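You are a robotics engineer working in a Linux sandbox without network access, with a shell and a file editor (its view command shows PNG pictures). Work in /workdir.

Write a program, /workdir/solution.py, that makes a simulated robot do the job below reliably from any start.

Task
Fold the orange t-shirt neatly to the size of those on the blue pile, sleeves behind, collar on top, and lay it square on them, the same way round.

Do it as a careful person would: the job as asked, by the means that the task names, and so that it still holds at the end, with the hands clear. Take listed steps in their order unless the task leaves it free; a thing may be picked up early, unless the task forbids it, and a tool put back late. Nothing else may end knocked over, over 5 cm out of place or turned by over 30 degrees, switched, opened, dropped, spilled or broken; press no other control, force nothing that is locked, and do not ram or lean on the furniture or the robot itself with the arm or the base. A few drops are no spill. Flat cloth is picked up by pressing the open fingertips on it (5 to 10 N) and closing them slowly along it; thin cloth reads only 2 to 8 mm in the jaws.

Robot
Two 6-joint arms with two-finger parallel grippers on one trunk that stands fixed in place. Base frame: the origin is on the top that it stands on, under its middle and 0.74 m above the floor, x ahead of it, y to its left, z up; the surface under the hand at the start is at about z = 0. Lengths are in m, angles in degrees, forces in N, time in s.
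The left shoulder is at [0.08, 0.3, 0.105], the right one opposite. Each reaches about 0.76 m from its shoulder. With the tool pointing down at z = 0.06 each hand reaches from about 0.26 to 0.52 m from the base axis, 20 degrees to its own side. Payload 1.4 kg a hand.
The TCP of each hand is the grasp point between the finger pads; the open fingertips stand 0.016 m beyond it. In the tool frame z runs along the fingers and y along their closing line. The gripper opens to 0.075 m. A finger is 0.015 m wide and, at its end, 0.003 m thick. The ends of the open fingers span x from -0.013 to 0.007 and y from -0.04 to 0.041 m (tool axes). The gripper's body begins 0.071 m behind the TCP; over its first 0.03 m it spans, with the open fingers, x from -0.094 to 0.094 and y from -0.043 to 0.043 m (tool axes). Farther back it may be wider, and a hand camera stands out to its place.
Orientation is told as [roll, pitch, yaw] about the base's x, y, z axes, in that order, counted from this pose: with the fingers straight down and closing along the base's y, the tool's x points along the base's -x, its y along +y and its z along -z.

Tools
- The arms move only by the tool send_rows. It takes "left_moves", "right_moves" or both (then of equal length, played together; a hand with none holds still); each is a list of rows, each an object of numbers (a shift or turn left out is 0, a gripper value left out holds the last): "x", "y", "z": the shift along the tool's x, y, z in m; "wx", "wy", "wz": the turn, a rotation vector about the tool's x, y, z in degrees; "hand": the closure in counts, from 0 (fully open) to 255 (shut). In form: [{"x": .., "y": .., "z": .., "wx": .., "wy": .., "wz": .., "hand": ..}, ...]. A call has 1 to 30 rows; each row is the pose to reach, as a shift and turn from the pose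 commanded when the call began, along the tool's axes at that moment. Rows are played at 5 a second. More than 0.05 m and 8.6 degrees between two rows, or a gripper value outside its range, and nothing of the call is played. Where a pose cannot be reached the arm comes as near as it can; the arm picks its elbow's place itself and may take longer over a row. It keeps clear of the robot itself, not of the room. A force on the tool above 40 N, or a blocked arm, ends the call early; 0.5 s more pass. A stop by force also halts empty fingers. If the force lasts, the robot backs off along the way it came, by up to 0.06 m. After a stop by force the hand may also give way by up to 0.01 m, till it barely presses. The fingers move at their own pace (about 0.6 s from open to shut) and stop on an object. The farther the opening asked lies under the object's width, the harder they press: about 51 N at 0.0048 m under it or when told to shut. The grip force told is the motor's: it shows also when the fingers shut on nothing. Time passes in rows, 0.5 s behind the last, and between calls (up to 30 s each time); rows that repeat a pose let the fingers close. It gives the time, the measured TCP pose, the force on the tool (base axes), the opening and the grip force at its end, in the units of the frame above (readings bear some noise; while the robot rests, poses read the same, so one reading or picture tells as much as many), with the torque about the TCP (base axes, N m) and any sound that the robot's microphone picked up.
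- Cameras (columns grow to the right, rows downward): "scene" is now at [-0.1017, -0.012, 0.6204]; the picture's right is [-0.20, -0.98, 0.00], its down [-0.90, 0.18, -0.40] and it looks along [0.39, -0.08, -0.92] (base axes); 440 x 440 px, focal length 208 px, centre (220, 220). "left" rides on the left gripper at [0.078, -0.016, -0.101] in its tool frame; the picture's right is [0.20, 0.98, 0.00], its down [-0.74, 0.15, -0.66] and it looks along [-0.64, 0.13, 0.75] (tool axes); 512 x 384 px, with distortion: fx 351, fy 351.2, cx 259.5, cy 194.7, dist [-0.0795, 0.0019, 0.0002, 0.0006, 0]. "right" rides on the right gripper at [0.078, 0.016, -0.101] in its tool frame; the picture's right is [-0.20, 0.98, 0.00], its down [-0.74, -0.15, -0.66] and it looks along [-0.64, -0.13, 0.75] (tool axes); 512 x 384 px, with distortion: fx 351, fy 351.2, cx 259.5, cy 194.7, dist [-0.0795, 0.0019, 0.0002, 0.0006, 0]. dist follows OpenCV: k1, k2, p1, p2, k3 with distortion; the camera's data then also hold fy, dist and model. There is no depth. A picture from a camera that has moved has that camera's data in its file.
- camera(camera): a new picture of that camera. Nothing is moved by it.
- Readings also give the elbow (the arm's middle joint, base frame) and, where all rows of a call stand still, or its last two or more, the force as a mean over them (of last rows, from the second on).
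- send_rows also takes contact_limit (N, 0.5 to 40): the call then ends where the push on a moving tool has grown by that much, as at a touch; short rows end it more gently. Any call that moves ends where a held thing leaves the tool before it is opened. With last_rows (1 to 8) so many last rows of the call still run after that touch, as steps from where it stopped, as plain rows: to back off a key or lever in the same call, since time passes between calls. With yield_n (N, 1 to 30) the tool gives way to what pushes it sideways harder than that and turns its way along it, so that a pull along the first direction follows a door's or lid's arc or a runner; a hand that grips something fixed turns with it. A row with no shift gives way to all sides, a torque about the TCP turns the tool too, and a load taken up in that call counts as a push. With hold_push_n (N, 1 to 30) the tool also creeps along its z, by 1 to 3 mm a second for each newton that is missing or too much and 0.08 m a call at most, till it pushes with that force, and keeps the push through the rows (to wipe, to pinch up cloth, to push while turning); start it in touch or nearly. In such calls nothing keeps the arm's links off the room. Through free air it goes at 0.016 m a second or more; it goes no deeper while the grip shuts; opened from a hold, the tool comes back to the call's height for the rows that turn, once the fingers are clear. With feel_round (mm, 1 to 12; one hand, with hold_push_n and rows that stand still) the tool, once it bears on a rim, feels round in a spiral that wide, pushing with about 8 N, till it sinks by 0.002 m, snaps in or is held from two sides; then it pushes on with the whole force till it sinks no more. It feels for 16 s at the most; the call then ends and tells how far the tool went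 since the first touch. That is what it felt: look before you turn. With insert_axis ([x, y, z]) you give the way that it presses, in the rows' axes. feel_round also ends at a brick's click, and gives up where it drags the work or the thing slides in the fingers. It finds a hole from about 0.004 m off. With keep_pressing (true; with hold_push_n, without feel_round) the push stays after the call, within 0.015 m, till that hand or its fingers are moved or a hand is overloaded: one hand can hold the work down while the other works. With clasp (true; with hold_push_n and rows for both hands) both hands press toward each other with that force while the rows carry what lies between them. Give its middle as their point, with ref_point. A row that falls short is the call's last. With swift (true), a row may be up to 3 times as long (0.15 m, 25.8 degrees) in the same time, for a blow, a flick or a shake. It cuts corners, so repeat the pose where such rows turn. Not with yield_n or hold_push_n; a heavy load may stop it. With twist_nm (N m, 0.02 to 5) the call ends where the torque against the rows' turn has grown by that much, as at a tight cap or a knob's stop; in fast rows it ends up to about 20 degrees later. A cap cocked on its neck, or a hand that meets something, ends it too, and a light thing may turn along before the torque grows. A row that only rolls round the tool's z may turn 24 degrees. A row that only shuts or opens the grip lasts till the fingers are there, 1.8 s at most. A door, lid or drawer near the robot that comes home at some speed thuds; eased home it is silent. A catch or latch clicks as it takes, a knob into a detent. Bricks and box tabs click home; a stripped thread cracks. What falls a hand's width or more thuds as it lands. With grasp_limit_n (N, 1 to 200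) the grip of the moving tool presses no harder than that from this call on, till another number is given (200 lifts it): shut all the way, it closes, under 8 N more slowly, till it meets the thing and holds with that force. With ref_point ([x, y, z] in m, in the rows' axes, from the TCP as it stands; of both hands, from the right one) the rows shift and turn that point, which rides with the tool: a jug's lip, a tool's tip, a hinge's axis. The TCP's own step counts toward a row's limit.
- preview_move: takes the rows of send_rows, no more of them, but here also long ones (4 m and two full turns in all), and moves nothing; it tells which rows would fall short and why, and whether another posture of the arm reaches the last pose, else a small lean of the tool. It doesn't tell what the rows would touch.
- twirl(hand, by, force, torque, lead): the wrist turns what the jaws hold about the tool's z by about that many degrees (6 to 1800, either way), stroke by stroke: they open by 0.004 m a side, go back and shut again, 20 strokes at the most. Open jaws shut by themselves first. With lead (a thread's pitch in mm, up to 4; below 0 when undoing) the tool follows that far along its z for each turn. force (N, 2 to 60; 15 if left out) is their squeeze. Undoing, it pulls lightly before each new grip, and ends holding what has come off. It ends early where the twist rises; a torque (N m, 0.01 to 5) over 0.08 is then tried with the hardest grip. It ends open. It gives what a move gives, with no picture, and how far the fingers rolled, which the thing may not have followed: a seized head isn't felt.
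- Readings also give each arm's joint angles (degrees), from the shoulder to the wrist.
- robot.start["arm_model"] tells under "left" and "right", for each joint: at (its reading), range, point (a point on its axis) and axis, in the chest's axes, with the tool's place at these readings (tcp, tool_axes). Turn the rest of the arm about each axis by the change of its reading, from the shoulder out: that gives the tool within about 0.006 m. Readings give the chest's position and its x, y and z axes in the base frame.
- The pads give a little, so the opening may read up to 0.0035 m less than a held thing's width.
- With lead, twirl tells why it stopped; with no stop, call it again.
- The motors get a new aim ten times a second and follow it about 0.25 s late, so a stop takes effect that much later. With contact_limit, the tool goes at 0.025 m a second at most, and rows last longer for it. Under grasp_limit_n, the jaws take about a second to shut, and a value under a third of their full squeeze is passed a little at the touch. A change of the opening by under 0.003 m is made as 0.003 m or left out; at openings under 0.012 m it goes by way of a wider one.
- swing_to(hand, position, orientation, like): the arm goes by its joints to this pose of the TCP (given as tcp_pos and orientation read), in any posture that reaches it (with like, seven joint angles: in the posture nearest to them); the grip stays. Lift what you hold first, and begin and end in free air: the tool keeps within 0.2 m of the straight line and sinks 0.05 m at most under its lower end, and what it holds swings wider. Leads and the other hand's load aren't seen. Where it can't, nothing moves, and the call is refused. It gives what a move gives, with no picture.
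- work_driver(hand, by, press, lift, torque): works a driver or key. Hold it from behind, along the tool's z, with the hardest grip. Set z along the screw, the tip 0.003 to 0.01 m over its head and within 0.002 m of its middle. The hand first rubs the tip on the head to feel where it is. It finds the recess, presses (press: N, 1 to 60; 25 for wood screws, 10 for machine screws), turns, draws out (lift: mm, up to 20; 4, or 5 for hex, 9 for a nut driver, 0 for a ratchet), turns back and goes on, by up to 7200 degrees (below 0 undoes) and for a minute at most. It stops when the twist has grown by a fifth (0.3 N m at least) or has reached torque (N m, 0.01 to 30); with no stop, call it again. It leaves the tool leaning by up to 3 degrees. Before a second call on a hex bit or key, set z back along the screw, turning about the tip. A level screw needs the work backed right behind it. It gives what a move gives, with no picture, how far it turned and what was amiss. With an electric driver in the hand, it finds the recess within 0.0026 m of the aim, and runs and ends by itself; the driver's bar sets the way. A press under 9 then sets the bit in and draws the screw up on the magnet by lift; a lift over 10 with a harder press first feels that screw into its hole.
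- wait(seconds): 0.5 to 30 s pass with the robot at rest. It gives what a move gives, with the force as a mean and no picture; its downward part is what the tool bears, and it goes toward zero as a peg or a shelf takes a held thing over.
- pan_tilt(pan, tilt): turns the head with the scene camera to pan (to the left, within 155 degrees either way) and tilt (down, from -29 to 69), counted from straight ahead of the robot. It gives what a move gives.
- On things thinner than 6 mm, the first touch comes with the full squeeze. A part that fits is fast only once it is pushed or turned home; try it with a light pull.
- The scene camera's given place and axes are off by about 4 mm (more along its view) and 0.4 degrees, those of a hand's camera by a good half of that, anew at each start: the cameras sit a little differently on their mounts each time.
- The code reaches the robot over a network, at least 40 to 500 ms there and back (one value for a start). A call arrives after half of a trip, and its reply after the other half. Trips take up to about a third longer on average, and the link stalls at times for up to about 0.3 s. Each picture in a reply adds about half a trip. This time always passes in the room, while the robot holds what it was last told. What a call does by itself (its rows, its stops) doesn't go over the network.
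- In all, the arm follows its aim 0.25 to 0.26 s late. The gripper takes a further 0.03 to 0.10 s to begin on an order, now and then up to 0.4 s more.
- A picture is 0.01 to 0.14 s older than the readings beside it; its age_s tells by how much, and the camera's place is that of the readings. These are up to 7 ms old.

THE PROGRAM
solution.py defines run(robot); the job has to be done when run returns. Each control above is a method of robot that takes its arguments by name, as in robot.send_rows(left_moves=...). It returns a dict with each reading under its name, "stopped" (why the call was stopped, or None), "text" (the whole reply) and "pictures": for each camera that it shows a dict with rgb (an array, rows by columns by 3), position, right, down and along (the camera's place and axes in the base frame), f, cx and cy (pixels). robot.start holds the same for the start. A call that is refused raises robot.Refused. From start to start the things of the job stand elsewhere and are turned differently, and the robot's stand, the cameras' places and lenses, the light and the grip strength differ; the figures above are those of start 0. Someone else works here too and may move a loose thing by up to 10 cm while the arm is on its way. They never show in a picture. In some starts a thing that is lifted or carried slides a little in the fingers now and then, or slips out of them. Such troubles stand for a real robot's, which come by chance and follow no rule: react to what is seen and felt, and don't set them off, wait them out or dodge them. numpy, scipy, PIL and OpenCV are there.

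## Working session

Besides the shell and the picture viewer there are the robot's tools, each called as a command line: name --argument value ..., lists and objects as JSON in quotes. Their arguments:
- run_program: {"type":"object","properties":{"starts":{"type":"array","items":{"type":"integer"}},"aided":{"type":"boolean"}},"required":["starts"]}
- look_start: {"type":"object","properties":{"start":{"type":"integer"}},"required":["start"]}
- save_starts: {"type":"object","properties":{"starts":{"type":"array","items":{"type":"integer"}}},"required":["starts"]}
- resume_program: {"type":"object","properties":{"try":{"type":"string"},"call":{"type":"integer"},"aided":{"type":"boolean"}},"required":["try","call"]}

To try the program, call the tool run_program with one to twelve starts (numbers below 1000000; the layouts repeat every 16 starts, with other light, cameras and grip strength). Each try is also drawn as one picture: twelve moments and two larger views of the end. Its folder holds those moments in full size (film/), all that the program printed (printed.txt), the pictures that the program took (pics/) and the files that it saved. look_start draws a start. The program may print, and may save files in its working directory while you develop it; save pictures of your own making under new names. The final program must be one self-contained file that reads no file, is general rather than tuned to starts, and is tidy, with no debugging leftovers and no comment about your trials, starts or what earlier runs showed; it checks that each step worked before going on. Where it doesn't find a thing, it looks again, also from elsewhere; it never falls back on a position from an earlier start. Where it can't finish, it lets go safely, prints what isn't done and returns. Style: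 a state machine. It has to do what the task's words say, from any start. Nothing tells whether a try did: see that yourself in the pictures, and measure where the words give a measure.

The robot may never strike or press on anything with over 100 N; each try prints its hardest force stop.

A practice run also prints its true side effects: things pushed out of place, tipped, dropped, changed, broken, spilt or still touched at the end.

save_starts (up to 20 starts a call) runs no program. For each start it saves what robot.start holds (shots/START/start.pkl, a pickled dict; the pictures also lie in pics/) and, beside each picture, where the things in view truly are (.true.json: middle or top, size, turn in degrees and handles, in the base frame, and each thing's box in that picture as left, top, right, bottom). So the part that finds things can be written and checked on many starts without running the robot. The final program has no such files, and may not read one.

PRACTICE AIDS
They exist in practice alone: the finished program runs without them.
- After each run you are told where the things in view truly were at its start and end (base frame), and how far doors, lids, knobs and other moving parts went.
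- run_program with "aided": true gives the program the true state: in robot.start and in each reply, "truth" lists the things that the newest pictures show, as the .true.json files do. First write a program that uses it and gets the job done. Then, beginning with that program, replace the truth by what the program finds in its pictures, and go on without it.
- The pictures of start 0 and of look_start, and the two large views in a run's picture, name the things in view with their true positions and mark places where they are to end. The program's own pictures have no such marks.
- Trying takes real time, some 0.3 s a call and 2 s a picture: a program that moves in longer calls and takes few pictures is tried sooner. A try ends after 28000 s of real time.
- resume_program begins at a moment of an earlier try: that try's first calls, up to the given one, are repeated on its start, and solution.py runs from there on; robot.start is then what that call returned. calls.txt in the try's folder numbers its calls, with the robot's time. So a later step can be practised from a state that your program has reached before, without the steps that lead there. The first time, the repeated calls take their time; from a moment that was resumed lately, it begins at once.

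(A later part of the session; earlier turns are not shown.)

```bash
cd /workdir; cat src/e_tocarry.py; cat dev/t_carry.py
```

```text
# ---------------------------------------------------------------- carrying the folded shirt onto the pile

CARRY_BITE = np.array([0.036, 0.026])       # from the packet's closed end and its side to a grip
# The hands' height, how far before their places they come into line, and from where to where behind them the cloth is low.
# The lower they stay, the better the packet's flaps stay shut; only the highest take it over the pile's top.
CARRIES = np.array([[0.1, 0.22, 0.005, 0.15], [0.15, 0.19, 0.03, 0.11], [0.17, 0.19, 0.025, 0.08], [0.19, 0.19, 0.015, 0.055],
                    [0.245, 0.22, 0.005, 0.02], [0.245, 0.19, 0.005, 0.02]])
LIFT = np.array([[0.05, 0.007, 0], [0.11, 0.022, 10], [0.15, 0.047, 20], [0.19, 0.085, 25], [0.245, 0.12, 25]])     # height, way back, lean
LANDING = np.array([[0.103, 0.135, 22], [0.088, 0.09, 22], [0.063, 0.052, 20], [0.04, 0.026, 15], [0.02, 0.003, 10]])
HOP = np.array([[0.05, 0.015, 15], [0.085, 0.032, 20], [0.05, 0.021, 15], [0.02, 0.003, 10]])
TAUT = 0.014
FAR_RAISE = (0.5, 0.66), (0.0, 0.03)        # by its reach: a hand that has to lean stays higher, to keep off the packet
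GATHERED = 0.012                            # the pinch draws the closed end in by this much
POSTS = np.array([[0.06, 0.3], [0.06, -0.3], [0.01, 0]])


def closed_corners(packet, goal):
    """Where the hands hold the packet; each takes the corner that suits its reach at the goal."""
    def spots(body, way):
        return {side: body.point(body.length / 2 - CARRY_BITE[0], way * sign * (body.width / 2 - CARRY_BITE[1])) for side, sign in SIGN.items()}

    return spots(packet, min((1, -1), key=lambda way: max(np.linalg.norm(spot - ARM_BASE[side]) for side, spot in spots(goal, way).items())))


def between(start, end, count):
    """The bodies on the way from one to the other, along a new first axis."""
    t = np.linspace(0, 1, count).reshape(-1, *[1] * max(start.axis.ndim, end.axis.ndim))
    turn = nearest_turn(heading(end.axis) - heading(start.axis), 0)
    return start.moved(start.centre + t * (end.centre - start.centre), direction(heading(start.axis) + t[..., 0] * turn))


def hand_line(spots, axis, back):
    """The line between the two hands as a body with no length, drawn back from these spots."""
    line = spots["left"] - spots["right"]
    ahead = -left_of(line) * np.sign((-left_of(line) * axis).sum(-1, keepdims=True))
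    return Oblong((spots["left"] + spots["right"]) / 2 - back * axis, ahead, 0.0, np.linalg.norm(line, axis=-1).mean())


def carrying_costs(planner, places, goal, height, entry, nearest, trail):
    """For each place of the packet: the cost of taking it up there and bringing it into line with the pile."""
    spots = closed_corners(places, goal)
    lines = between(hand_line(spots, places.axis, np.interp(height, *LIFT.T[:2])),
                    hand_line(closed_corners(goal, goal), goal.axis, entry - GATHERED), 8)
    hanging = np.array([lines.point(-back, across) for back in (nearest, 0.85 * trail) for across in (-0.09, -0.03, 0.03, 0.09)])
    steps = np.diff(lines.point(-trail, 0), axis=0)
    costs = 1.5 * np.linalg.norm(steps, axis=-1).sum(0) + 25 * (height - CARRIES[0, 0]) + 10 * max(0, 0.24 - trail - entry)
    if height < CARRIES[-1, 0]:
        costs += 15 * np.maximum(0, -(steps * lines.axis[1:]).sum(-1)).sum(0)
        costs += 100 * np.maximum(0, 0.005 - planner.pile.distance(hanging)).max((0, 1))
        costs += 20 * np.maximum(0, -sample(planner.clear, hanging)).max((0, 1))
    costs += 60 * np.maximum(0, 0.05 - np.linalg.norm(hanging[..., None, :] - POSTS, axis=-1)).max((0, 1, 3))
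    costs += 0.4 * nearest_turn(heading(places.axis) - heading(goal.axis), 0) ** 2
    return costs + planner.pair_cost(spots["left"], spots["right"])


def sliding_costs(planner, packet, places):
    """For each hand and place: the cost of sliding the packet there."""
    ways = between(packet, places, 6)
    rim = np.array([ways.point(*spot)[1:] for spot in packet.own(points_along(packet.corners(), 0.04))])
    costs = 1 + 2 * np.linalg.norm(places.centre - packet.centre, axis=-1) + 0.3 * nearest_turn(heading(places.axis) - heading(packet.axis), 0) ** 2
    costs += 60 * np.maximum(0, 0.025 - sample(planner.clear, rim)).max((0, 1)) + 40 * np.maximum(0, 0.015 - sample(planner.inside, rim)).max((0, 1))
    return {side: costs + 0.5 * sample(planner.pinching[side], ways.centre).max(0) for side in SIDES}


class Carry:
    """Both hands hold the corners of the packet's closed end up, so that the collar end trails behind them."""

    def __init__(self, hands, packet, goal, height, entry):
        self.hands, self.packet, self.goal, self.height, self.entry = hands, packet, goal, height, entry
        self.spots = closed_corners(packet, goal)
        self.signs = {side: np.sign(packet.own(spot)[1]) for side, spot in self.spots.items()}
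        self.grips = {side: Grip(spot, -direction(heading(packet.axis) + self.signs[side] * np.radians(25)),
                                 opening=0.055, slack=30, thick=True)
                      for side, spot in self.spots.items()}
        self.ends = closed_corners(goal.moved(goal.point(GATHERED, 0), goal.axis), goal)
        choose_frames(hands, self.grips, self.ends, nearest_turn(heading(goal.axis) - heading(packet.axis), 0))
        hands.plan({side: [self.grips[side].pose(0, z) for z in (0.12, 0.01)] + path
                    for side, path in self._paths(self._way()).items()})

    def _line(self, back):
        return hand_line({side: grip.spot for side, grip in self.grips.items()}, self.packet.axis, back)

    def _on_pile(self, rows):
        return [(hand_line(self.ends, self.goal.axis, back), self.hands.table.pile_top + z, lean) for z, back, lean in rows]

    def _way(self):
        lift = np.vstack([LIFT[LIFT[:, 0] < self.height], resampled(LIFT, LIFT[:, 0], [self.height])])
        stations = [(self._line(back), z, lean) for z, back, lean in lift]
        last, lean = hand_line(self.ends, self.goal.axis, self.entry), lift[-1, 2]
        way = between(stations[-1][0], last, 6)
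        stations += [(last.moved(centre, axis), self.height, lean) for centre, axis in zip(way.centre[1:], way.axis[1:])]
        return stations + [(last, np.clip(self.height, 0.14, 0.18), 22)] + self._on_pile(LANDING)

    def _paths(self, stations):
        """A station gives the hands' line, its height, and how far the fingertips lean toward the collar."""
        paths = {side: [] for side in SIDES}
        for (line, z, lean), side in itertools.product(stations, SIDES):
            spot = line.point(0, self.signs[side] * (line.width / 2 + TAUT))
            turn = turned(at(left_of(line.axis), 0), np.radians(lean)) @ turned(UPRIGHT, heading(line.axis) - heading(self._line(0).axis))
            raised = np.interp(np.linalg.norm(spot - ARM_BASE[side]), *FAR_RAISE)
            paths[side].append((at(spot, z + raised), turn @ self.grips[side].frame, None))
        return paths

    def _go(self, stations):
        self.hands.follow(self._paths(stations), step=0.035)
        if not all(map(self.hands.holds, SIDES)):
            raise Trouble("the shirt slipped out of the fingers")

    def bring(self):
        """Up, across into line with the pile, and down over its edge, which keeps the cloth in tension."""
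        self.ends = {side: end + self.grips[side].spot - self.spots[side] for side, end in self.ends.items()}
        self._go(self._way())

    def adjust(self, seen):
        """Takes most of the packet's weight and lays it down again, moved from where it is seen toward the goal."""
        turn = np.clip(0.7 * nearest_turn(heading(self.goal.axis) - heading(seen.axis), 0), -0.1, 0.1)
        wanted = seen.moved(self.goal.point(max(self.goal.own(seen.centre)[0], 0), 0), direction(heading(seen.axis) + turn))
        ends = self.ends
        for share in (1, 0.6, 0.3):
            self.ends = {side: end + share * (wanted.point(*seen.own(end)) - end) for side, end in ends.items()}
            if self.hands.can_follow(self._paths(self._on_pile(HOP))):
                self._go(self._on_pile(HOP))
                return True
        return False


class Slide:
    """One hand presses on the packet's middle and takes it along over the table."""

    def __init__(self, hands, side, packet, place):
        self.hands, self.side, self.place = hands, side, place
        self.turn = 1.1 * nearest_turn(heading(place.axis) - heading(packet.axis), 0)
        self.grip = Grip(packet.centre, packet.axis, opening=0.07, border=False)
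        choose_frames(hands, {side: self.grip}, {side: place.centre}, self.turn)
        hands.plan({side: [self.grip.pose(0.07, z) for z in (0.12, 0.01)] + brushing(self.grip, place.centre, self.turn, 0.0)})


def choose_carry(hands, planner, packet, goal, may_slide):
    """A carry from where the packet lies, or else a slide to a place that suits a carry better."""
    x, y, turn = (values.ravel() for values in np.meshgrid(
        np.arange(0.12, 0.56, 0.02), np.arange(-0.36, 0.37, 0.02), np.radians(np.arange(-100, 101, 10))))
    places = packet.moved(np.vstack([packet.centre, np.c_[x, y]]), np.vstack([packet.axis, direction(heading(goal.axis) + turn)]))
    sliding = sliding_costs(planner, packet, places)
    costs = np.array([carrying_costs(planner, places, goal, *how) for how in CARRIES])
    carrying = costs.copy()  # DBG
    costs[:, 1:] += np.minimum(*sliding.values())[1:] + (0 if may_slide else np.inf)
    for _ in range(min(30, np.isfinite(costs).sum())):
        how, k = np.unravel_index(costs.argmin(), costs.shape)
        place, side = packet.moved(places.centre[k], places.axis[k]), min(SIDES, key=lambda side: sliding[side][k])
        try:
            carry = Carry(hands, place, goal, *CARRIES[how, :2])
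            hands.robot.note("CARRY", k and side, place.centre.round(3), np.degrees(heading(place.axis)).round(), "z", CARRIES[how], "cost %.1f (carry %.1f, as is %.1f)" % (costs[how, k], carrying[how, k], carrying[:, 0].min()), "tilts", [int(np.degrees(np.arccos(-f[2, 2]))) for f in [g.frame for g in carry.grips.values()]], "tries", _)  # DBG
            return Slide(hands, side, packet, place) if k else carry
        except Trouble as trouble:
            hands.robot.note("no carry", k and side, place.centre.round(3), np.degrees(heading(place.axis)).round(), CARRIES[how], trouble)  # DBG
            near = (np.linalg.norm(places.centre - place.centre, axis=1) < 0.035) & (places.axis @ place.axis > 0.96)
            costs[how] += np.where(near, np.inf, 0.1)
    raise Trouble("the hands cannot carry the shirt to the pile")
# carry planning from the usual packet poses in all layouts
import sys,os; sys.path.insert(0,'/workdir/dev')
from fake import Fake
exec(open('/workdir/dev/t_two.py').read().split('A=np.radians')[0]); exec(open('/workdir/dev/dbg.py').read())
def one(k):
    s,T=setup(k); d=f'/tmp/fk_start{k}_c'; os.makedirs(d,exist_ok=True); os.chdir(d)
    r=Spy(Fake(k)); H=Hands(r,T); park(H); f=f'/tmp/planner{k}.pkl'
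    if os.path.exists(f) and not os.environ.get('NEW'): P=pickle.load(open(f,'rb')); P.hands=H
    else: P=Planner(H); P.hands=None; pickle.dump(P,open(f,'wb')); P.hands=H
    mid,neck=P.fold_lay.place(as_held(P.fold_hold,np.array([[0,SHIRT_LENGTH/2],[0,0]]))[0]); strip=Oblong(mid,neck-mid,0.42,0.186)
    grips,ends,rolls,frames=choose_crossing(H,P,strip); p=Oblong(ends[:,1].mean(0)+0.0675*strip.axis,strip.axis,0.226,0.186)
    g=p.moved(T.pile.centre,-T.pile.axis); t0=time.process_time()
    im=np.full(MAP_SHAPE+(3,),60,np.uint8); poly(im,[[0,T.edge['left']],[T.far,T.edge['left']],[T.far,-T.edge['right']],[0,-T.edge['right']]],(120,120,120))
    for o in ROBOT_FEET: poly(im,o.corners(),(200,200,200))
    poly(im,T.pile.corners(),(255,100,0)); poly(im,p.corners()[[1,2,3,0]],(0,140,255),False)
    try:
        for n in range(4):
            w=choose_carry(H,P,p,g,n<3)
            if isinstance(w,Carry): break
            stroke(H,w.side,w.grip,w.place.centre,w.turn,-0.008); park(H)
            p=w.place.moved(w.place.centre+np.random.RandomState(k).normal(0,0.008,2),w.place.axis); poly(im,p.corners()[[1,2,3,0]],(0,255,0),False)
        for a,b in zip(*w._paths(w._way()).values()): poly(im,[a[0],b[0]],(150,150,250),False)
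        global sighted; sighted=lambda h,s,spot,*a:spot
        pinch(H,w.grips,None); P_=w._paths(w._way()); rows=H.plan(P_,0.035); w.bring(); w.adjust(g.moved(g.point(-0.015,0.01),g.axis+0.06*left_of(g.axis))); let_go(H,SIDES,0.035); park(H)
        B=np.c_[at(g.axis,0),at(left_of(g.axis),0),UPRIGHT]
        r.note('rows',len(rows['left']),*['| %s twist %s tilt %.0f joints %s'%(s[0],(Rotation.from_matrix(rows[s][-1][1]@P_[s][-1][1].T).as_rotvec(degrees=True)@B).round(),np.degrees(np.arccos(-rows[s][-1][1][2,2])),np.degrees(solve_arm(s,*rows[s][-1][:2])[0][3:]).round()) for s in SIDES],'turning',[int(np.degrees(sum(Rotation.from_matrix(a[1].T@b[1]).magnitude() for a,b in zip(rows[s],rows[s][1:])))) for s in SIDES])
    except Trouble as e: r.note('TROUBLE',e)
    L=[' '.join(l.split()[2:]) for l in open('log.txt') if l[0]=='#' and any(w in l for w in('CARRY','TROUBLE','rows')+(('no carry',) if os.environ.get('V') else ()))]
    print(k,'cpu %.0f'%(time.process_time()-t0),'\n    '.join(L),flush=True)
    im=cv2.resize(im[40:410,60:540],None,fx=0.72,fy=0.72,interpolation=cv2.INTER_AREA); label(im,str(k)); return im
if __name__=='__main__':
    import multiprocessing as mp
    with mp.Pool(2) as p: grid(p.map(one,[int(a) for a in sys.argv[1:]] or range(16),1),4)
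```

```bash
cd /workdir; cat src/a_arm.py
```

```text
import contextlib
import itertools

import cv2
import numpy as np
from scipy import ndimage, optimize
from scipy.spatial.transform import Rotation

# ---------------------------------------------------------------- the arms

SIDES = ("left", "right")
SIGN = {"left": 1, "right": -1}
ARM_BASE = {"left": np.array([0.06, 0.3]), "right": np.array([0.06, -0.3])}
SHOULDER = np.array([0.02, 0.105])          # out from the first axis, and up
UPPER_ARM, FOREARM, FOREARM_BEND = 0.264, 0.2522, np.radians(13.76)
WRIST_LINK = 0.074
TIP_BEYOND_TCP = 0.016
WRIST_TO_TIP = np.array([0.044, 0.0, 0.166 + TIP_BEYOND_TCP])   # tool axes
JOINT_LOW = np.radians([-140, -60, 20, -85, -80, -114])
JOINT_HIGH = np.radians([140, 115, 168, 85, 80, 114])
UPRIGHT = [0, 0, 1]
TOOL_DOWN = np.diag([-1.0, 1.0, -1.0])
TOOL_AHEAD = np.array([[0.0, 0, 1], [0, 1, 0], [-1, 0, 0]])
FULL_OPENING = 0.075
ELBOW_SIDEWAYS = 0.365                      # the elbows may always go this far out
GRIPPER_BALLS = np.array([[0, 0.035, -0.015], [0, -0.035, -0.015], [-0.078, 0.052, -0.073], [-0.078, -0.052, -0.073],
                          [-0.06, 0, -0.1], [-0.01, 0.055, -0.085], [-0.01, -0.055, -0.085], [0.087, -0.02, -0.122],
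                          [-0.045, 0, -0.176]])          # of the left hand; the right one mirrors it
ARM_RADII = np.array([0.018, 0.018, 0.019, 0.019, 0.036, 0.018, 0.018, 0.016, 0.041,    # gripper
                      0.042, 0.049, 0.09, 0.08, 0.04, 0.04])                            # wrist, upper arm, forearm
HULL_BALLS = np.array([[0, 0, -0.1], [-0.075, 0.035, -0.1], [-0.075, -0.035, -0.1], [0.08, 0, -0.124], -WRIST_TO_TIP])
HULL_RADII = np.array([0.05, 0.025, 0.025, 0.028, 0.048])                               # housing, camera, wrist
ARM_ROOM = 0.006                            # kept free between the arms
HEAD_POST = np.array([[0.024, 0, 0], [-0.194, 0, 0.5]])
ROW_TURN = np.radians(8.1)
STATION_GAPS = (0.05, 0.017)                # the wrist is checked this often along a path; more often where it is tight
WRIST_OFFSETS = np.radians(np.stack(np.meshgrid(
    np.arange(-50, 121, 10), np.arange(-45, 46, 15), np.arange(-45, 46, 15)), -1).reshape(-1, 3))


class Trouble(Exception):
    """A step that cannot be carried out as planned."""


class Stopped(Trouble):
    """A move that ended early."""


def unit(v):
    v = np.asarray(v, float)
    return v / (np.linalg.norm(v, axis=-1, keepdims=True) + 1e-12)


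def heading(v):
    return np.arctan2(v[..., 1], v[..., 0])


def direction(angle):
    return np.stack([np.cos(angle), np.sin(angle)], -1)


def left_of(v):
    return np.asarray(v)[..., ::-1] * [-1, 1]


def at(xy, z):
    return np.insert(np.asarray(xy, float), 2, z, axis=-1)


def turned(axis, angle):
    return Rotation.from_rotvec(unit(axis) * np.asarray(angle, float)[..., None]).as_matrix()


def nearest_turn(angle, to):
    return to + (angle - to + np.pi) % (2 * np.pi) - np.pi


def resampled(values, given, wanted):
    return np.stack([np.interp(wanted, given, column) for column in values.T], -1)


def tool_frame(yaw, tilt):
    """Tool axes with the fingers leaning by tilt toward yaw and closing level, across yaw."""
    angles = np.stack(np.broadcast_arrays(-np.asarray(tilt, float), yaw), -1)
    return Rotation.from_euler("yz", angles).as_matrix() @ TOOL_DOWN


def solve_arm(side, tip, frame):
    """Closed-form inverse kinematics for any number of poses: joints, reachable, elbow, wrist."""
    wrist = tip - frame @ WRIST_TO_TIP
    out = wrist[..., :2] - ARM_BASE[side]
    swing = np.arctan2(out[..., 1], out[..., 0])
    ahead = np.stack([np.cos(swing), np.sin(swing), 0 * swing], -1)
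    across = np.stack([-np.sin(swing), np.cos(swing), 0 * swing], -1)
    fingers = frame[..., 2]
    splay = np.arcsin(np.clip((fingers * across).sum(-1), -1, 1))
    pitch = np.arctan2(fingers[..., 2], (fingers * ahead).sum(-1))
    r = np.linalg.norm(out, axis=-1) - WRIST_LINK * np.cos(pitch) - SHOULDER[0]
    z = wrist[..., 2] - WRIST_LINK * np.sin(pitch) - SHOULDER[1]
    cos_bend = (r * r + z * z - UPPER_ARM ** 2 - FOREARM ** 2) / (2 * UPPER_ARM * FOREARM)
    bend = np.arccos(np.clip(cos_bend, -1, 1))
    upper = np.arctan2(z, r) + np.arctan2(FOREARM * np.sin(bend), UPPER_ARM + FOREARM * np.cos(bend))
    fore = upper - bend - FOREARM_BEND
    below = ahead * np.sin(pitch)[..., None] - np.cos(pitch)[..., None] * [0, 0, 1]
    roll = np.arctan2(-(frame[..., 1] * below).sum(-1), (frame[..., 0] * below).sum(-1))
    joints = np.stack([swing, np.pi / 2 - upper, bend + FOREARM_BEND, fore - pitch, splay, roll], -1)
    elbow = at(ARM_BASE[side], SHOULDER[1]) + ahead * (SHOULDER[0] + UPPER_ARM * np.cos(upper))[..., None]
    elbow[..., 2] += UPPER_ARM * np.sin(upper)
    reachable = ((joints > JOINT_LOW) & (joints < JOINT_HIGH)).all(-1) & (np.abs(cos_bend) < 0.96)
    return joints, reachable, elbow, wrist


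def distance_to_segment(points, a, b):
    along, offset = (b - a)[..., None, :], points - a[..., None, :]
    t = np.clip((offset * along).sum(-1) / (along * along).sum(-1), 0, 1)
    return np.linalg.norm(offset - t[..., None] * along, axis=-1)


def balls_on_hand(tip, frame, centres):
    return tip[..., None, :] + np.swapaxes(frame @ centres.T, -1, -2)


def arm_balls(side, tip, frame):
    joints, _, elbow, wrist = solve_arm(side, tip, frame)
    swing, pitch = joints[..., 0], np.pi / 2 - joints[..., 1:4].sum(-1)
    link = np.stack([np.cos(swing) * np.cos(pitch), np.sin(swing) * np.cos(pitch), np.sin(pitch)], -1)
    back = np.stack([-np.cos(swing) * np.sin(pitch), -np.sin(swing) * np.sin(pitch), np.cos(pitch)], -1)
    upper_arm = elbow + 0.6 * (at(ARM_BASE[side], SHOULDER[1]) - elbow)
    forearm = [elbow + share * (wrist - 0.072 * link - elbow) for share in (0.48, 0.72)]
    gripper = balls_on_hand(tip, frame, GRIPPER_BALLS * [1, SIGN[side], 1])
    return np.concatenate([gripper, np.stack([wrist + 0.065 * back, wrist - 0.072 * link, elbow, upper_arm, *forearm], -2)], -2)


def room_between(balls, others):
    """The gap between two arms, each given by its balls."""
    gaps = np.linalg.norm(balls[..., :, None, :] - others[..., None, :, :], axis=-1)
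    return (gaps - ARM_RADII[:, None] - ARM_RADII).min((-1, -2))


def room_to_body(side, balls):
    """How far the hand stays from its upper arm, from the arms' feet and columns, and from the head's post."""
    hand, elbow = balls[..., :9, :], balls[..., 11, :]
    gaps = [distance_to_segment(hand, at(ARM_BASE[side], SHOULDER[1]), elbow) - 0.052, distance_to_segment(hand, *HEAD_POST) - 0.039]
    for base, girth in ((ARM_BASE[side], 0.057), (ARM_BASE[other(side)], 0.075)):
        foot = at(base, 0.016)
        gaps += [distance_to_segment(hand, foot + [-0.011, 0.06, 0], foot + [-0.011, -0.06, 0]) - 0.064,
                 distance_to_segment(hand, foot, at(base, SHOULDER[1])) - girth]
    wrist = distance_to_segment(balls[..., 9:11, :], *HEAD_POST) - 0.039
    return (np.concatenate([np.min(gaps, 0), wrist], -1) - ARM_RADII[:11]).min(-1)


class Oblong:
    """A rectangle on the table; axis points along its length."""

    def __init__(self, centre, axis, length, width):
        self.centre, self.axis, self.length, self.width = np.asarray(centre, float), unit(axis), length, width

    def point(self, along, across):
        return self.centre + along * self.axis + across * left_of(self.axis)

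    def own(self, xy):
        return (xy - self.centre) @ np.c_[self.axis, left_of(self.axis)]

    def corners(self):
        return self.point(np.array([[0.5], [0.5], [-0.5], [-0.5]]) * self.length, np.array([[0.5], [-0.5], [-0.5], [0.5]]) * self.width)

    def moved(self, centre, axis):
        return Oblong(centre, axis, self.length, self.width)

    def distance(self, xy):
        """Distance from its border, negative inside."""
        beyond = np.abs(self.own(xy)) - [self.length / 2, self.width / 2]
        return np.linalg.norm(np.maximum(beyond, 0), axis=-1) + np.minimum(beyond.max(-1), 0)


class Table:
    """What stands round the hands: the top with its edges, the room at the sides, and the pile."""

    def __init__(self):
        self.far, self.edge, self.room = 0.5, dict.fromkeys(SIDES, 0.4), dict.fromkeys(SIDES, 0.42)
        self.pile, self.pile_top = None, 0.042

    def inside(self, xy):
        return np.minimum.reduce([self.far - xy[..., 0], self.edge["left"] - xy[..., 1], self.edge["right"] + xy[..., 1]])

    def floor(self, xy):
        return self.pile_top * (self.pile.distance(xy) < 0)

    def usable(self, side, tip, frame, margin=1.0):
        _, reachable, elbow, _ = solve_arm(side, tip, frame)
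        hull = balls_on_hand(tip, frame, HULL_BALLS)
        gaps = [hull[..., 2], self.room["left"] - hull[..., 1], self.room["right"] + hull[..., 1]]
        if self.pile is not None:
            gaps.append(np.hypot(np.maximum(self.pile.distance(hull[..., :2]), 0),
                                 np.maximum(hull[..., 2] - self.pile_top, 0)) - 0.008)
        clear = (np.min(gaps, 0) - HULL_RADII).min(-1) > 0.006 * margin
        clear &= SIGN[side] * elbow[..., 1] < max(ELBOW_SIDEWAYS, self.room[side] - 0.06)
        return reachable & clear & (room_to_body(side, arm_balls(side, tip, frame)) > 0.015 * margin)


def wrist_angles(side, tip, frame):
    """Pitch in the arm's plane, splay out of it and roll, the last two kept within their ranges."""
    joints = solve_arm(side, tip, frame)[0]
    pitch = np.pi / 2 - joints[1] - joints[2] - joints[3]
    return np.r_[pitch, np.clip(joints[4:], JOINT_LOW[4:] + 1e-3, JOINT_HIGH[4:] - 1e-3)]


def wrist_frame(side, tip, angles):
    local = Rotation.from_euler("YZX", angles.reshape(-1, 3) * [-1, 1, 1]).as_matrix() @ TOOL_AHEAD
    local = local.reshape(*angles.shape, 3)
    out = tip[..., :2] - ARM_BASE[side]
    aside = np.clip((local @ WRIST_TO_TIP)[..., 1] / np.linalg.norm(out, axis=-1), -1, 1)
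    swing = np.arctan2(out[..., 1], out[..., 0]) - np.arcsin(aside)
    return Rotation.from_euler("z", swing.reshape(-1, 1)).as_matrix().reshape(local.shape) @ local


def eased_wrist(table, side, tips, wanted, others):
    """Wrist angles along a path that keep it in reach and clear, as near to the wanted ones as may be."""
    angles = wanted[1:, None] + WRIST_OFFSETS
    spots = np.broadcast_to(tips[1:, None], angles.shape)
    frames = wrist_frame(side, spots, angles)
    usable = table.usable(side, spots, frames)
    offsets, totals, trail = np.zeros((1, 3)), np.zeros(1), []
    for k, good in enumerate(usable):
        if not good.any():
            raise Trouble(f"the {side} hand cannot reach {tips[k + 1].round(3)}")
        options = WRIST_OFFSETS[good]
        cost = (options ** 2).sum(-1) * (10 if tips[k + 1, 2] < 0.03 else 1)
        if others is not None:
            room = room_between(arm_balls(side, spots[k, good], frames[k, good]), others[k + 1])
            cost = cost + 400 * np.maximum(0, ARM_ROOM + 0.012 - room)
        best = cost.argsort()[:150]
        steps = totals[:, None] + 4 * ((offsets[:, None] - options[best]) ** 2).sum(-1)
        offsets, totals = options[best], steps.min(0) + cost[best]
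        trail.append((offsets, steps.argmin(0)))
    eased, choice = wanted.copy(), totals.argmin()
    for k in range(len(trail), 0, -1):
        eased[k] += trail[k - 1][0][choice]
        choice = trail[k - 1][1][choice]
    return eased


def other(side):
    return SIDES[1 - SIDES.index(side)]


class Hands:
    """Moves the fingertips along paths in the base frame and keeps track of the commanded poses."""

    def __init__(self, robot, table):
        self.robot, self.table = robot, table
        self.reading = robot.start
        self.aim = {side: self.measured(side) for side in SIDES}
        self.opening = dict.fromkeys(SIDES, FULL_OPENING)
        self.adrift = set(SIDES)            # hands whose aims are taken from readings, so some millimetres off

    def measured(self, side):
        frame = Rotation.from_euler("xyz", self.reading[side + "_orientation"], degrees=True).as_matrix() @ TOOL_DOWN
        return np.array(self.reading[side + "_tcp_pos"]) + TIP_BEYOND_TCP * frame[:, 2], frame

    def tip(self, side):
        return self.aim[side][0].copy()

    def lag(self, side):
        return self.aim[side][0] - self.measured(side)[0]

    def width(self, side):
        return self.reading[side + "_gripper_width"]

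    def holds(self, side):
        return self.opening[side] == 0 and self.width(side) > 0.0004

    def picture(self, camera):
        return self.robot.camera(camera=camera)["pictures"][camera]

    def swing(self, side, tip, frame):
        angles = Rotation.from_matrix(frame @ TOOL_DOWN).as_euler("xyz", degrees=True)
        tcp = tip - TIP_BEYOND_TCP * frame[:, 2]
        self.reading = self.robot.swing_to(hand=side, position=tcp.tolist(), orientation=angles.tolist())
        self.aim[side] = (tip, frame)
        self.adrift.discard(side)

    def plan(self, paths, step=0.045, swift=False):
        """Rows for paths: per hand, equally many waypoints (tip, frame or None, opening or None)."""
        waypoints = {side: self._states(side, path) for side, path in paths.items()}
        for gap in STATION_GAPS:
            states = self._timed(waypoints, gap, step, swift)
            if self._room(states).min() > min(ARM_ROOM, self._room({}).min() - 0.002):
                return {side: list(zip(*self._poses(side, state), state[:, 6])) for side, state in states.items()}
        raise Trouble("the arms would come too near each other")

    def _timed(self, states, gap, step, swift):
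        """The eased states, one for each row."""
        lengths = np.max([np.linalg.norm(np.diff(state[:, :3], axis=0), axis=1) for state in states.values()], 0)
        corners = np.r_[0, np.cumsum(np.ceil(lengths / gap + 1e-6))].astype(int)
        states = {side: resampled(state, corners, np.arange(corners[-1] + 1)) for side, state in states.items()}
        self._ease(states)
        fine = np.linspace(0, corners[-1], 8 * corners[-1] + 1)
        sizes = np.max([self._row_sizes(side, resampled(state, np.arange(len(state)), fine), step, swift)
                        for side, state in states.items()], 0)
        progress = np.r_[0, np.cumsum(sizes + 1e-6)]
        marks = [np.linspace(a, b, int(b - a + 0.999) + 1 + (b - a < 1e-3))[1:]
                 for a, b in zip(progress[8 * corners[:-1]], progress[8 * corners[1:]])]
        times = np.interp(np.concatenate(marks), progress, fine)
        return {side: resampled(state, np.arange(len(state)), times) for side, state in states.items()}

    def can_follow(self, paths):
        try:
            return bool(self.plan(paths))
        except Trouble:
            return False

    def first_open(self, ways):
        """The first of these paths that the hands can follow."""
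        for paths in ways:
            if self.can_follow(paths):
                return paths
        raise Trouble("no way is open to the hands")

    def _states(self, side, path):
        """Tip, wrist angles and opening: as they are now, then at each waypoint."""
        (tip, frame), opening = self.aim[side], self.opening[side]
        states = [np.r_[tip, wrist_angles(side, tip, frame), opening]]
        for tip, new_frame, new_opening in path:
            frame = frame if new_frame is None else new_frame
            opening = opening if new_opening is None else new_opening
            states.append(np.r_[tip, wrist_angles(side, np.asarray(tip, float), frame), opening])
        return np.array(states)

    @staticmethod
    def _poses(side, state):
        return state[:, :3], wrist_frame(side, state[:, :3], state[:, 3:6])

    def _balls(self, side, states):
        return arm_balls(side, *(self._poses(side, states[side]) if side in states else self.aim[side]))

    def _room(self, states):
        return room_between(*(self._balls(side, states) for side in SIDES))

    def _ease(self, states):
        """Turns the wrists away from what was asked where the reach or the other arm needs it."""
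        wanted = {side: state[:, 3:6].copy() for side, state in states.items()}
        for side, state in states.items():
            if not self.table.usable(side, *self._poses(side, state[1:]), margin=0.3).all():
                state[:, 3:6] = eased_wrist(self.table, side, state[:, :3], wanted[side], None)
        for side in 2 * list(states):
            if self._room(states)[1:].min() > ARM_ROOM + 0.004:
                return
            others = np.broadcast_to(self._balls(other(side), states), (len(states[side]), len(ARM_RADII), 3))
            states[side][:, 3:6] = eased_wrist(self.table, side, states[side][:, :3], wanted[side], others)

    def _row_sizes(self, side, state, step, swift):
        tips, frames = self._poses(side, state)
        shifts = np.linalg.norm(np.diff(tips - TIP_BEYOND_TCP * frames[:, :, 2], axis=0), axis=1)
        turns = Rotation.from_matrix(np.swapaxes(frames[:-1], 1, 2) @ frames[1:]).magnitude()
        return np.maximum(shifts / step, turns / (3 * ROW_TURN if swift else ROW_TURN))

    def follow(self, paths, step=0.045, swift=False):
        self.play(self.plan(paths, step, swift), swift)

    def play(self, rows, swift=False):
        for first in range(0, len(next(iter(rows.values()))), 30):
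            call = {"swift": True} if swift else {}
            for side, part in rows.items():
                part = part[first:first + 30]
                call[side + "_moves"] = [self._row(side, *pose) for pose in part]
                self.aim[side], self.opening[side] = part[-1][:2], part[-1][2]
            self.reading = self.robot.send_rows(**call)
            astray = max(np.linalg.norm(self.lag(side)) for side in rows) > 0.05
            if self.reading["stopped"] or astray or "out of reach" in self.reading["text"]:
                self.adrift.update(rows)
                self.aim.update({side: self.measured(side) for side in rows})
                raise Stopped(f"a move ended early: {self.reading['stopped'] or 'it fell short'}")

    def _row(self, side, tip, frame, opening):
        tip0, frame0 = self.aim[side]
        shift = frame0.T @ (tip - tip0 - TIP_BEYOND_TCP * (frame - frame0)[:, 2])
        turn = Rotation.from_matrix(frame0.T @ frame).as_rotvec(degrees=True)
        values = [*shift, *turn, np.clip(255 * (1 - opening / FULL_OPENING), 0, 255)]
        return dict(zip(("x", "y", "z", "wx", "wy", "wz", "hand"), map(float, values)))
```

```bash
cd /workdir; cat src/d_moves.py
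```

```text
# ---------------------------------------------------------------- handling cloth

PRESS_Z = -0.004                            # aimed at this far under the top, the fingertips press with 5 to 10 N
PRESS_LAG = (0.003, 0.022)                  # and stay above their aim by this much, and this share of their reach
HEAP_TOP = 0.025
ALL_LAYERS = 0.0033                         # the jaws read at least this on the whole packet
ROLL_LIMIT = np.radians(105)
HANG_CLEAR, SWING_OUT = 0.055, 0.02         # hanging cloth clears the table by this; it is swung out beyond its place
CROSS_TRAVEL = 0.34                         # from the shoulders' foremost point to their last; it sets the packet's length
# The way still to go, the height, and the share of the roll that the wrists have made.
CROSS_ARC = ((CROSS_TRAVEL, 0.13, 0), (0.21, 0.175, 0), (0.105, 0.15, 0.2), (0.03, 0.08, 1), (0, 0.032, 1))
CROSS_TAUT = 0.003                          # each hand keeps this far outward, so that the neck doesn't sag
CROSS_ROLL = np.radians(75)                 # rolled inward, the fingers let the collar turn over with the rest


def azimuth(side, xy):
    return heading(np.asarray(xy)[..., :2] - ARM_BASE[side])


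def wrist_pose(side, tip, pitch, roll=0.0):
    return tip, wrist_frame(side, tip, np.array([pitch, 0.0, roll]))


PARKED = {side: wrist_pose(side, np.array([0.4, 0.31 * SIGN[side], 0.34]), np.radians(-22)) for side in SIDES}


def park(hands, sides=SIDES):
    """Takes the hands up and out of the scene camera's way."""
    sides = [side for side in sides if side in hands.adrift or np.linalg.norm(hands.tip(side) - PARKED[side][0]) > 0.002]
    up = {side: [(at(hands.tip(side)[:2], max(hands.tip(side)[2], 0.15)), None, FULL_OPENING)] for side in sides}
    away = {side: up[side] + [(*PARKED[side], None)] for side in sides}
    with contextlib.suppress(Stopped):
        if not hands.adrift & set(sides) and sides and hands.can_follow(away):
            hands.follow(away, step=0.12, swift=True)
        elif sides and hands.can_follow(up):
            hands.follow(up)
    for side in sorted(sides, key=lambda side: -SIGN[side] * hands.tip(side)[1]):
        if side in hands.adrift or np.linalg.norm(hands.measured(side)[0] - PARKED[side][0]) > 0.025:
            hands.swing(side, *PARKED[side])


class Grip:
    """A pinch at a spot. At a border one finger stays on the spot and the other sweeps in from outside."""

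    def __init__(self, spot, inward, opening=0.048, slack=90, border=True, floor=0.0, thick=False):
        self.spot, self.inward, self.opening, self.slack, self.border = spot, unit(inward), opening, slack, border
        self.frame, self.floor, self.thick = None, floor, thick

    def tip(self, frame, opening, z):
        closing = frame[..., 1]
        return at(self.spot, self.floor + z) - closing * (closing[..., :2] @ self.inward)[..., None] * self.border * opening / 2

    def pose(self, opening, z):
        return self.tip(self.frame, opening, z), self.frame, opening

    def make_room(self, table):
        """Moves inward where the outer finger would stand off the table or at the pile; on the pile, well inside its top."""
        pile = table.pile
        if self.floor >= table.pile_top:
            self.opening, self.border, within = 0.04, False, np.array([pile.length, pile.width]) / 2 - [0.055, 0.045]
            self.spot = pile.point(*np.clip(pile.own(self.spot), -within, within))
        outer = self.spot - self.opening * self.inward
        crowded = min(0.026 - pile.distance(outer), 0.015)
        self.spot = self.spot + self.inward * self.border * np.clip(max(0.012 - table.inside(outer), crowded), 0, 0.04)

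    def choices(self, table, side, goal, turn):
        """The frames that can make it, with their costs; later the hand is to come to each goal, turned by its turn."""
        twist, flip, tilt = (np.radians(values.ravel()) for values in np.meshgrid(
            np.linspace(-self.slack, self.slack, 2 * int(np.ceil(self.slack / 15)) + 1), (-90, 90), np.arange(-50, 51, 5)))
        lean = turned(-at(left_of(self.inward), 0), np.radians(9 if self.thick else 4) * self.border)
        frames = lean @ tool_frame(heading(self.inward) + twist + flip, tilt)
        tips = self.tip(frames, self.opening, 0.0)
        usable = table.usable(side, tips, frames) & table.usable(side, tips + [0, 0, 0.04], frames)
        fingers = balls_on_hand(tips, frames, np.array([[0, sign * (self.opening / 2 + out), -up] for sign in (-1, 1)
                                                        for out, up in ((0, 0), (0.01, table.pile_top))]))
        usable &= (table.pile.distance(fingers[..., :2]).min(-1) > 0.014) | (self.floor >= table.pile_top)
        usable &= table.inside(fingers[:, ::2, :2]).min(-1) > 0.003
        roll = solve_arm(side, tips, frames)[0][:, 5]
        later_rolls = roll[:, None] - turn + azimuth(side, goal) - azimuth(side, self.spot)
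        excess = np.maximum(0, np.abs(later_rolls).max(-1) - ROLL_LIMIT)
        costs = 2 * tilt ** 2 + 0.3 * np.abs(tilt) + 0.6 * np.abs(twist) + 0.02 * roll ** 4 + 0.4 * excess + 0.5 * excess ** 2
        costs += 50 * np.maximum(0, 0.035 - room_to_body(side, arm_balls(side, tips, frames)))
        best = [k for k in costs.argsort() if usable[k]][:120]
        if not best:
            raise Trouble(f"the {side} hand cannot pinch at {self.spot.round(3)}")
        return frames[best], costs[best]


def choose_frames(hands, grips, goals, turns=(0.0, 0.0)):
    """Gives each grip the frame that suits it, the two arms clear of each other; returns the cost of them."""
    turns = dict(zip(SIDES, np.broadcast_to(turns, 2)))
    for grip in grips.values():
        grip.make_room(hands.table)
    options = {side: grips[side].choices(hands.table, side, goals[side], turns[side]) if side in grips
               else (hands.aim[side][1][None], np.zeros(1)) for side in SIDES}
    balls = {side: arm_balls(side, grips[side].tip(frames, 0, 0.01) if side in grips
                             else hands.tip(side)[None], frames) for side, (frames, _) in options.items()}
    room = room_between(balls["left"][:, None], balls["right"])
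    costs = options["left"][1][:, None] + options["right"][1] + 60 * np.maximum(0, 0.03 - room)
    best = np.unravel_index(costs.argmin(), costs.shape)
    if room[best] < 2 * ARM_ROOM:
        raise Trouble("the hands would be in each other's way")
    for side, k in zip(SIDES, best):
        if side in grips:
            grips[side].frame = options[side][0][k]
    return costs[best]


def pinch(hands, grips, patch, levels=(CLOTH_TOP,)):
    """Each hand looks at its spot, presses its open fingertips on it and closes them; an empty one tries again."""
    approach = {side: [grip.pose(grip.opening, z) for z in (0.12, 0.07)] for side, grip in grips.items()}
    if not hands.can_follow(approach):
        park(hands)
    hands.follow(approach, step=0.12, swift=True)
    waiting = dict(grips)
    for attempt in range(3):
        hands.follow({side: [grip.pose(grip.opening, 0.032)] for side, grip in waiting.items()})
        if attempt > 0:
            shift_grips(hands, waiting, [grip.spot + 0.009 * grip.inward * (grip.border and not grip.thick) for grip in waiting.values()])
        elif patch is not None:
            shift_grips(hands, grips, [sighted(hands, side, grip.spot, patch, grip.floor + np.array(levels)) for side, grip in grips.items()])
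        press = touch(hands, waiting, PRESS_Z - 0.002 * attempt)
        for side, grip in waiting.items():
            wanted = np.polyval(PRESS_LAG[::-1], np.linalg.norm(grip.spot - ARM_BASE[side])) * (1 + 0.2 * attempt)
            press[side] -= np.clip(wanted + hands.lag(side)[2], -0.012, 0.008 if patch is not None else 0.0)
        steps = int(max(grip.opening for grip in waiting.values()) / 0.0095) + 1
        hands.follow({side: [grip.pose(opening, press[side]) for opening in np.linspace(grip.opening, 0, steps + 1)[1:]]
                      + [grip.pose(0, z) for z in (press[side] + 0.0015, press[side] + 0.003, max(press[side], 0) + 0.006, 0.022)]
                      for side, grip in waiting.items()})
        hands.robot.note("held", {s: hands.width(s) for s in waiting})  # DBG
        waiting = {side: grip for side, grip in grips.items()
                   if not hands.holds(side) or grip.thick and attempt < 2 and hands.width(side) < ALL_LAYERS}
        if not waiting:
            return
    raise Trouble("the fingers keep closing on nothing")


def shift_grips(hands, grips, spots):
    """Moves the grips to these spots, or as far toward them as the arms have room for."""
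    planned = np.array([grip.spot for grip in grips.values()])
    for share in (1, 0.6, 0.3, 0):
        for grip, spot in zip(grips.values(), planned + share * (spots - planned)):
            grip.spot = spot
        if hands.can_follow({side: [grip.pose(grip.opening, 0.015), grip.pose(grip.opening, 2 * PRESS_Z), grip.pose(0, 2 * PRESS_Z)]
                             for side, grip in grips.items()}):
            if share < 1: hands.robot.note("SHIFT SHARE", share)  # DBG
            return


def touch(hands, grips, depth):
    """Sets the open fingertips down, less deep where that was too hard; returns the height aimed at for each hand."""
    try:
        hands.follow({side: [grip.pose(grip.opening, z) for z in (0.03, 0.015, 0.005, depth, depth)] for side, grip in grips.items()})
    except Stopped:
        depth += 0.006
        hands.follow({side: [grip.pose(grip.opening, z) for z in (0.03, 0.02, 0.012, 0.006, depth, depth)] for side, grip in grips.items()})
    hands.robot.note("touch", {s: (hands.lag(s).round(4).tolist(), hands.reading[s + "_ft_force"][2]) for s in grips})  # DBG
    return dict.fromkeys(grips, depth)


def sighted(hands, side, spot, patch, levels):
    """Where this hand has to be sent to come to the spot, as its own camera sees it."""
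    picture = hands.picture(side)
    hidden = finger_pixels(picture, *hands.measured(side), hands.width(side))
    shift, fit = seen_shift(picture, hidden, patch, levels, spot)
    hands.robot.note("shift", side, shift, "fit %.2f" % fit, "lag", hands.lag(side).round(4), "tilt %.0f" % np.degrees(np.arccos(-hands.aim[side][1][2, 2])))  # DBG
    if fit < 0.3:
        raise Trouble("the shirt is no longer where it was seen")
    return spot + shift + 0.5 * hands.lag(side)[:2]


def let_go(hands, sides, gap=0.028):
    paths = {}
    for side in sides:
        tip, fingers = hands.tip(side), hands.aim[side][1][:, 2]
        paths[side] = [(tip - back * fingers + [0, 0, up], None, opening) for back, up, opening in (
            (0, 0.002, gap), (0.008, 0.003, gap), (0.03, 0.005, gap), (0.04, 0.035, 0.06))]
    hands.follow(paths)


def fold_over(hands, inward, reach):
    """Carries each pinched edge in an arc over a line that lies reach inward of it."""
    paths = {}
    for side, radius in reach.items():
        spot, frame, radius = hands.tip(side)[:2], hands.aim[side][1], radius - 0.004
        lean = np.radians(30) if radius < 0.08 else 0.0
        paths[side] = [(at(spot + radius * (1 - np.cos(angle)) * inward, 0.012 + 0.8 * radius * np.sin(angle)),
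                        turned(at(left_of(inward), 0), lean * angle / np.pi) @ frame, None)
                       for angle in np.radians(np.arange(30, 181, 30))]
    hands.follow({side: paths.get(side, [(hands.tip(side), None, None)] * 6) for side in SIDES}, step=0.03)


def trial_paths(goals, frames, way):
    """The last of the shoulders' way in the cross fold, for the empty hands."""
    return {side: [(at(goal - back * way, z), frames[side], 0.02) for back, z in ((0.05, 0.13), (0.025, 0.085), (0, 0.04))]
            for side, goal in zip(SIDES, goals)}


def sight_goals(hands, paths, patch):
    """The empty hands try the places that they are to come to later; returns the corrected places."""
    hands.follow({side: path + path[-1:] for side, path in paths.items()}, step=0.12, swift=True)
    seen = np.array([sighted(hands, side, hands.tip(side)[:2], patch, [CLOTH_TOP]) for side in SIDES])
    hands.follow({side: [(hands.tip(side) + [0, 0, 0.045], None, None)] for side in SIDES}, step=0.12, swift=True)
    return seen


def cross_paths(grips, ends, rolls, frames):
    """The shoulders' way in the cross fold: up and forward, which draws the strip along, then back over it."""
    paths = {}
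    for side, (first, goal), (_, other_goal), roll in zip(SIDES, ends, ends[::-1], rolls):
        taut = CROSS_TAUT * unit(goal - other_goal)
        paths[side] = [(at(grips[side].spot, 0.05), None, None)] + [
            (at(goal + taut + back / CROSS_TRAVEL * (first - goal), z),
             frames[side] if frames and share == 1 else grips[side].frame @ turned(UPRIGHT, -share * roll), None)
            for back, z, share in CROSS_ARC]
    return paths


def brushing(grip, end, turn, level):
    """The way of open fingers that go along at one height, turning evenly, and then rise."""
    return [(at(grip.spot + share * (end - grip.spot), level + up), turned(UPRIGHT, share * turn) @ grip.frame, None)
            for share, up in [(0, 0.003)] + [(share, 0) for share in np.linspace(0, 1, 7)] + [(1, 0), (1, 0.02), (1, 0.05)]]


def stroke(hands, side, grip, end, turn, above):
    """Feels for the cloth's top with the open fingers and goes along that far above it; below 0 they press on it."""
    hands.follow({side: [grip.pose(grip.opening, z) for z in (0.12, 0.05)]}, step=0.12, swift=True)
    hands.follow({side: [grip.pose(grip.opening, z) for z in (0.03, 0.015, 0.002, 0.002)]})
    hands.robot.note("stroke lag", hands.lag(side).round(4))  # DBG
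    hands.follow({side: brushing(grip, end, turn, hands.measured(side)[0][2] + above)}, step=0.03)


class Held:
    """Cloth in the hands. A station gives their middle, its height, the slant of their line from y, and the pitch."""

    def __init__(self, hands, sides):
        self.hands, self.sides = hands, sides
        tips = np.array([hands.tip(side)[:2] for side in sides])
        self.middle, self.span = tips.mean(0), np.linalg.norm(tips[0] - tips[-1])
        self.slant = heading(-left_of(tips[0] - tips[-1])) if len(sides) == 2 else 0.0
        self.rolls = {side: wrist_angles(side, *hands.aim[side])[2] - azimuth(side, hands.tip(side)) + self.slant
                      for side in sides}

    def paths(self, stations):
        paths = {side: [] for side in self.sides}
        for middle, z, slant, pitch in stations:
            for side in self.sides:
                tip = at(middle + SIGN[side] * self.span / 2 * left_of(direction(slant)), z)
                roll = np.clip(self.rolls[side] + azimuth(side, tip) - slant, -ROLL_LIMIT, ROLL_LIMIT)
                paths[side].append((*wrist_pose(side, tip, np.radians(pitch), roll), None))
        return paths

    def go(self, stations, step=0.045, swift=False):
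        self.hands.follow(self.paths(stations), step, swift)

    def whole(self):
        return all(self.hands.holds(side) for side in self.sides)

    def measured_span(self):
        return np.linalg.norm(self.hands.measured("left")[0] - self.hands.measured("right")[0])

    def pull_taut(self, station, step):
        """Widens the span till the arms lag behind it."""
        while len(self.sides) == 2 and self.whole() and self.span < 0.55:
            self.hands.robot.note("span %.3f lag %.4f" % (self.span, self.span - self.measured_span()))  # DBG
            if self.span - self.measured_span() > 0.011:
                self.span = self.measured_span() + 0.001
                return
            self.span += step
            self.go([station])

    def hang(self, lay, depth, step):
        """Lifts the cloth free of the table and pulls it taut."""
        middle = np.array([0.4, np.clip(lay.middle[1], -0.08, 0.08)])
        station = (middle, depth + HANG_CLEAR, 0.5 * lay.slant, -25)
        self.go([(self.middle, 0.12, self.slant, -80),
                 ((self.middle + middle) / 2, 0.75 * depth, (self.slant + station[2]) / 2, -45), station], 0.07, swift=True)
        self.pull_taut(station, step)

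    def lay_down(self, lay, depth):
        """Shakes the cloth out, swings its lower end outward and draws it flat toward the robot."""
        top, start = depth + HANG_CLEAR, max(depth - 0.145, 0.2)
        for short in (0, 0.02, 0.04, 0.07, 0.1):
            far = depth + SWING_OUT - short
            strokes = [(start, top - drop, -25) for drop in (0, 0.09, 0, 0.09, 0, 0, 0)]
            strokes += [(out, top, -25) for out in np.linspace(start, far, 4)[1:]]
            strokes += [(min(z + 0.003, far - 0.75 * (top - z)), z, np.interp(z, (0.08, top), (-80, -25)))
                        for z in np.linspace(top, 0.09, round(top / 0.06))[1:]]
            strokes += [(0.055, 0.055, -83), (0.027, 0.03, -87), (0.01, 0.017, -91), (0.0, 0.006, -95)]
            try:
                rows = self.hands.plan(self.paths([(lay.middle + out * direction(lay.slant), z, lay.slant, pitch)
                                                   for out, z, pitch in strokes]), 0.1, swift=True)
            except Trouble as trouble:
                self.hands.robot.note("lay shortened", short, trouble)  # DBG
                self.span -= short / 4
                continue
            self.hands.robot.note("lay", lay.middle.round(3), np.degrees(lay.slant).round(), "depth %.3f" % depth, len(strokes), len(rows[self.sides[0]]))  # DBG
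            return self.hands.play(rows, swift=True)
        raise Trouble("the cloth cannot be laid where there is room for it")
```

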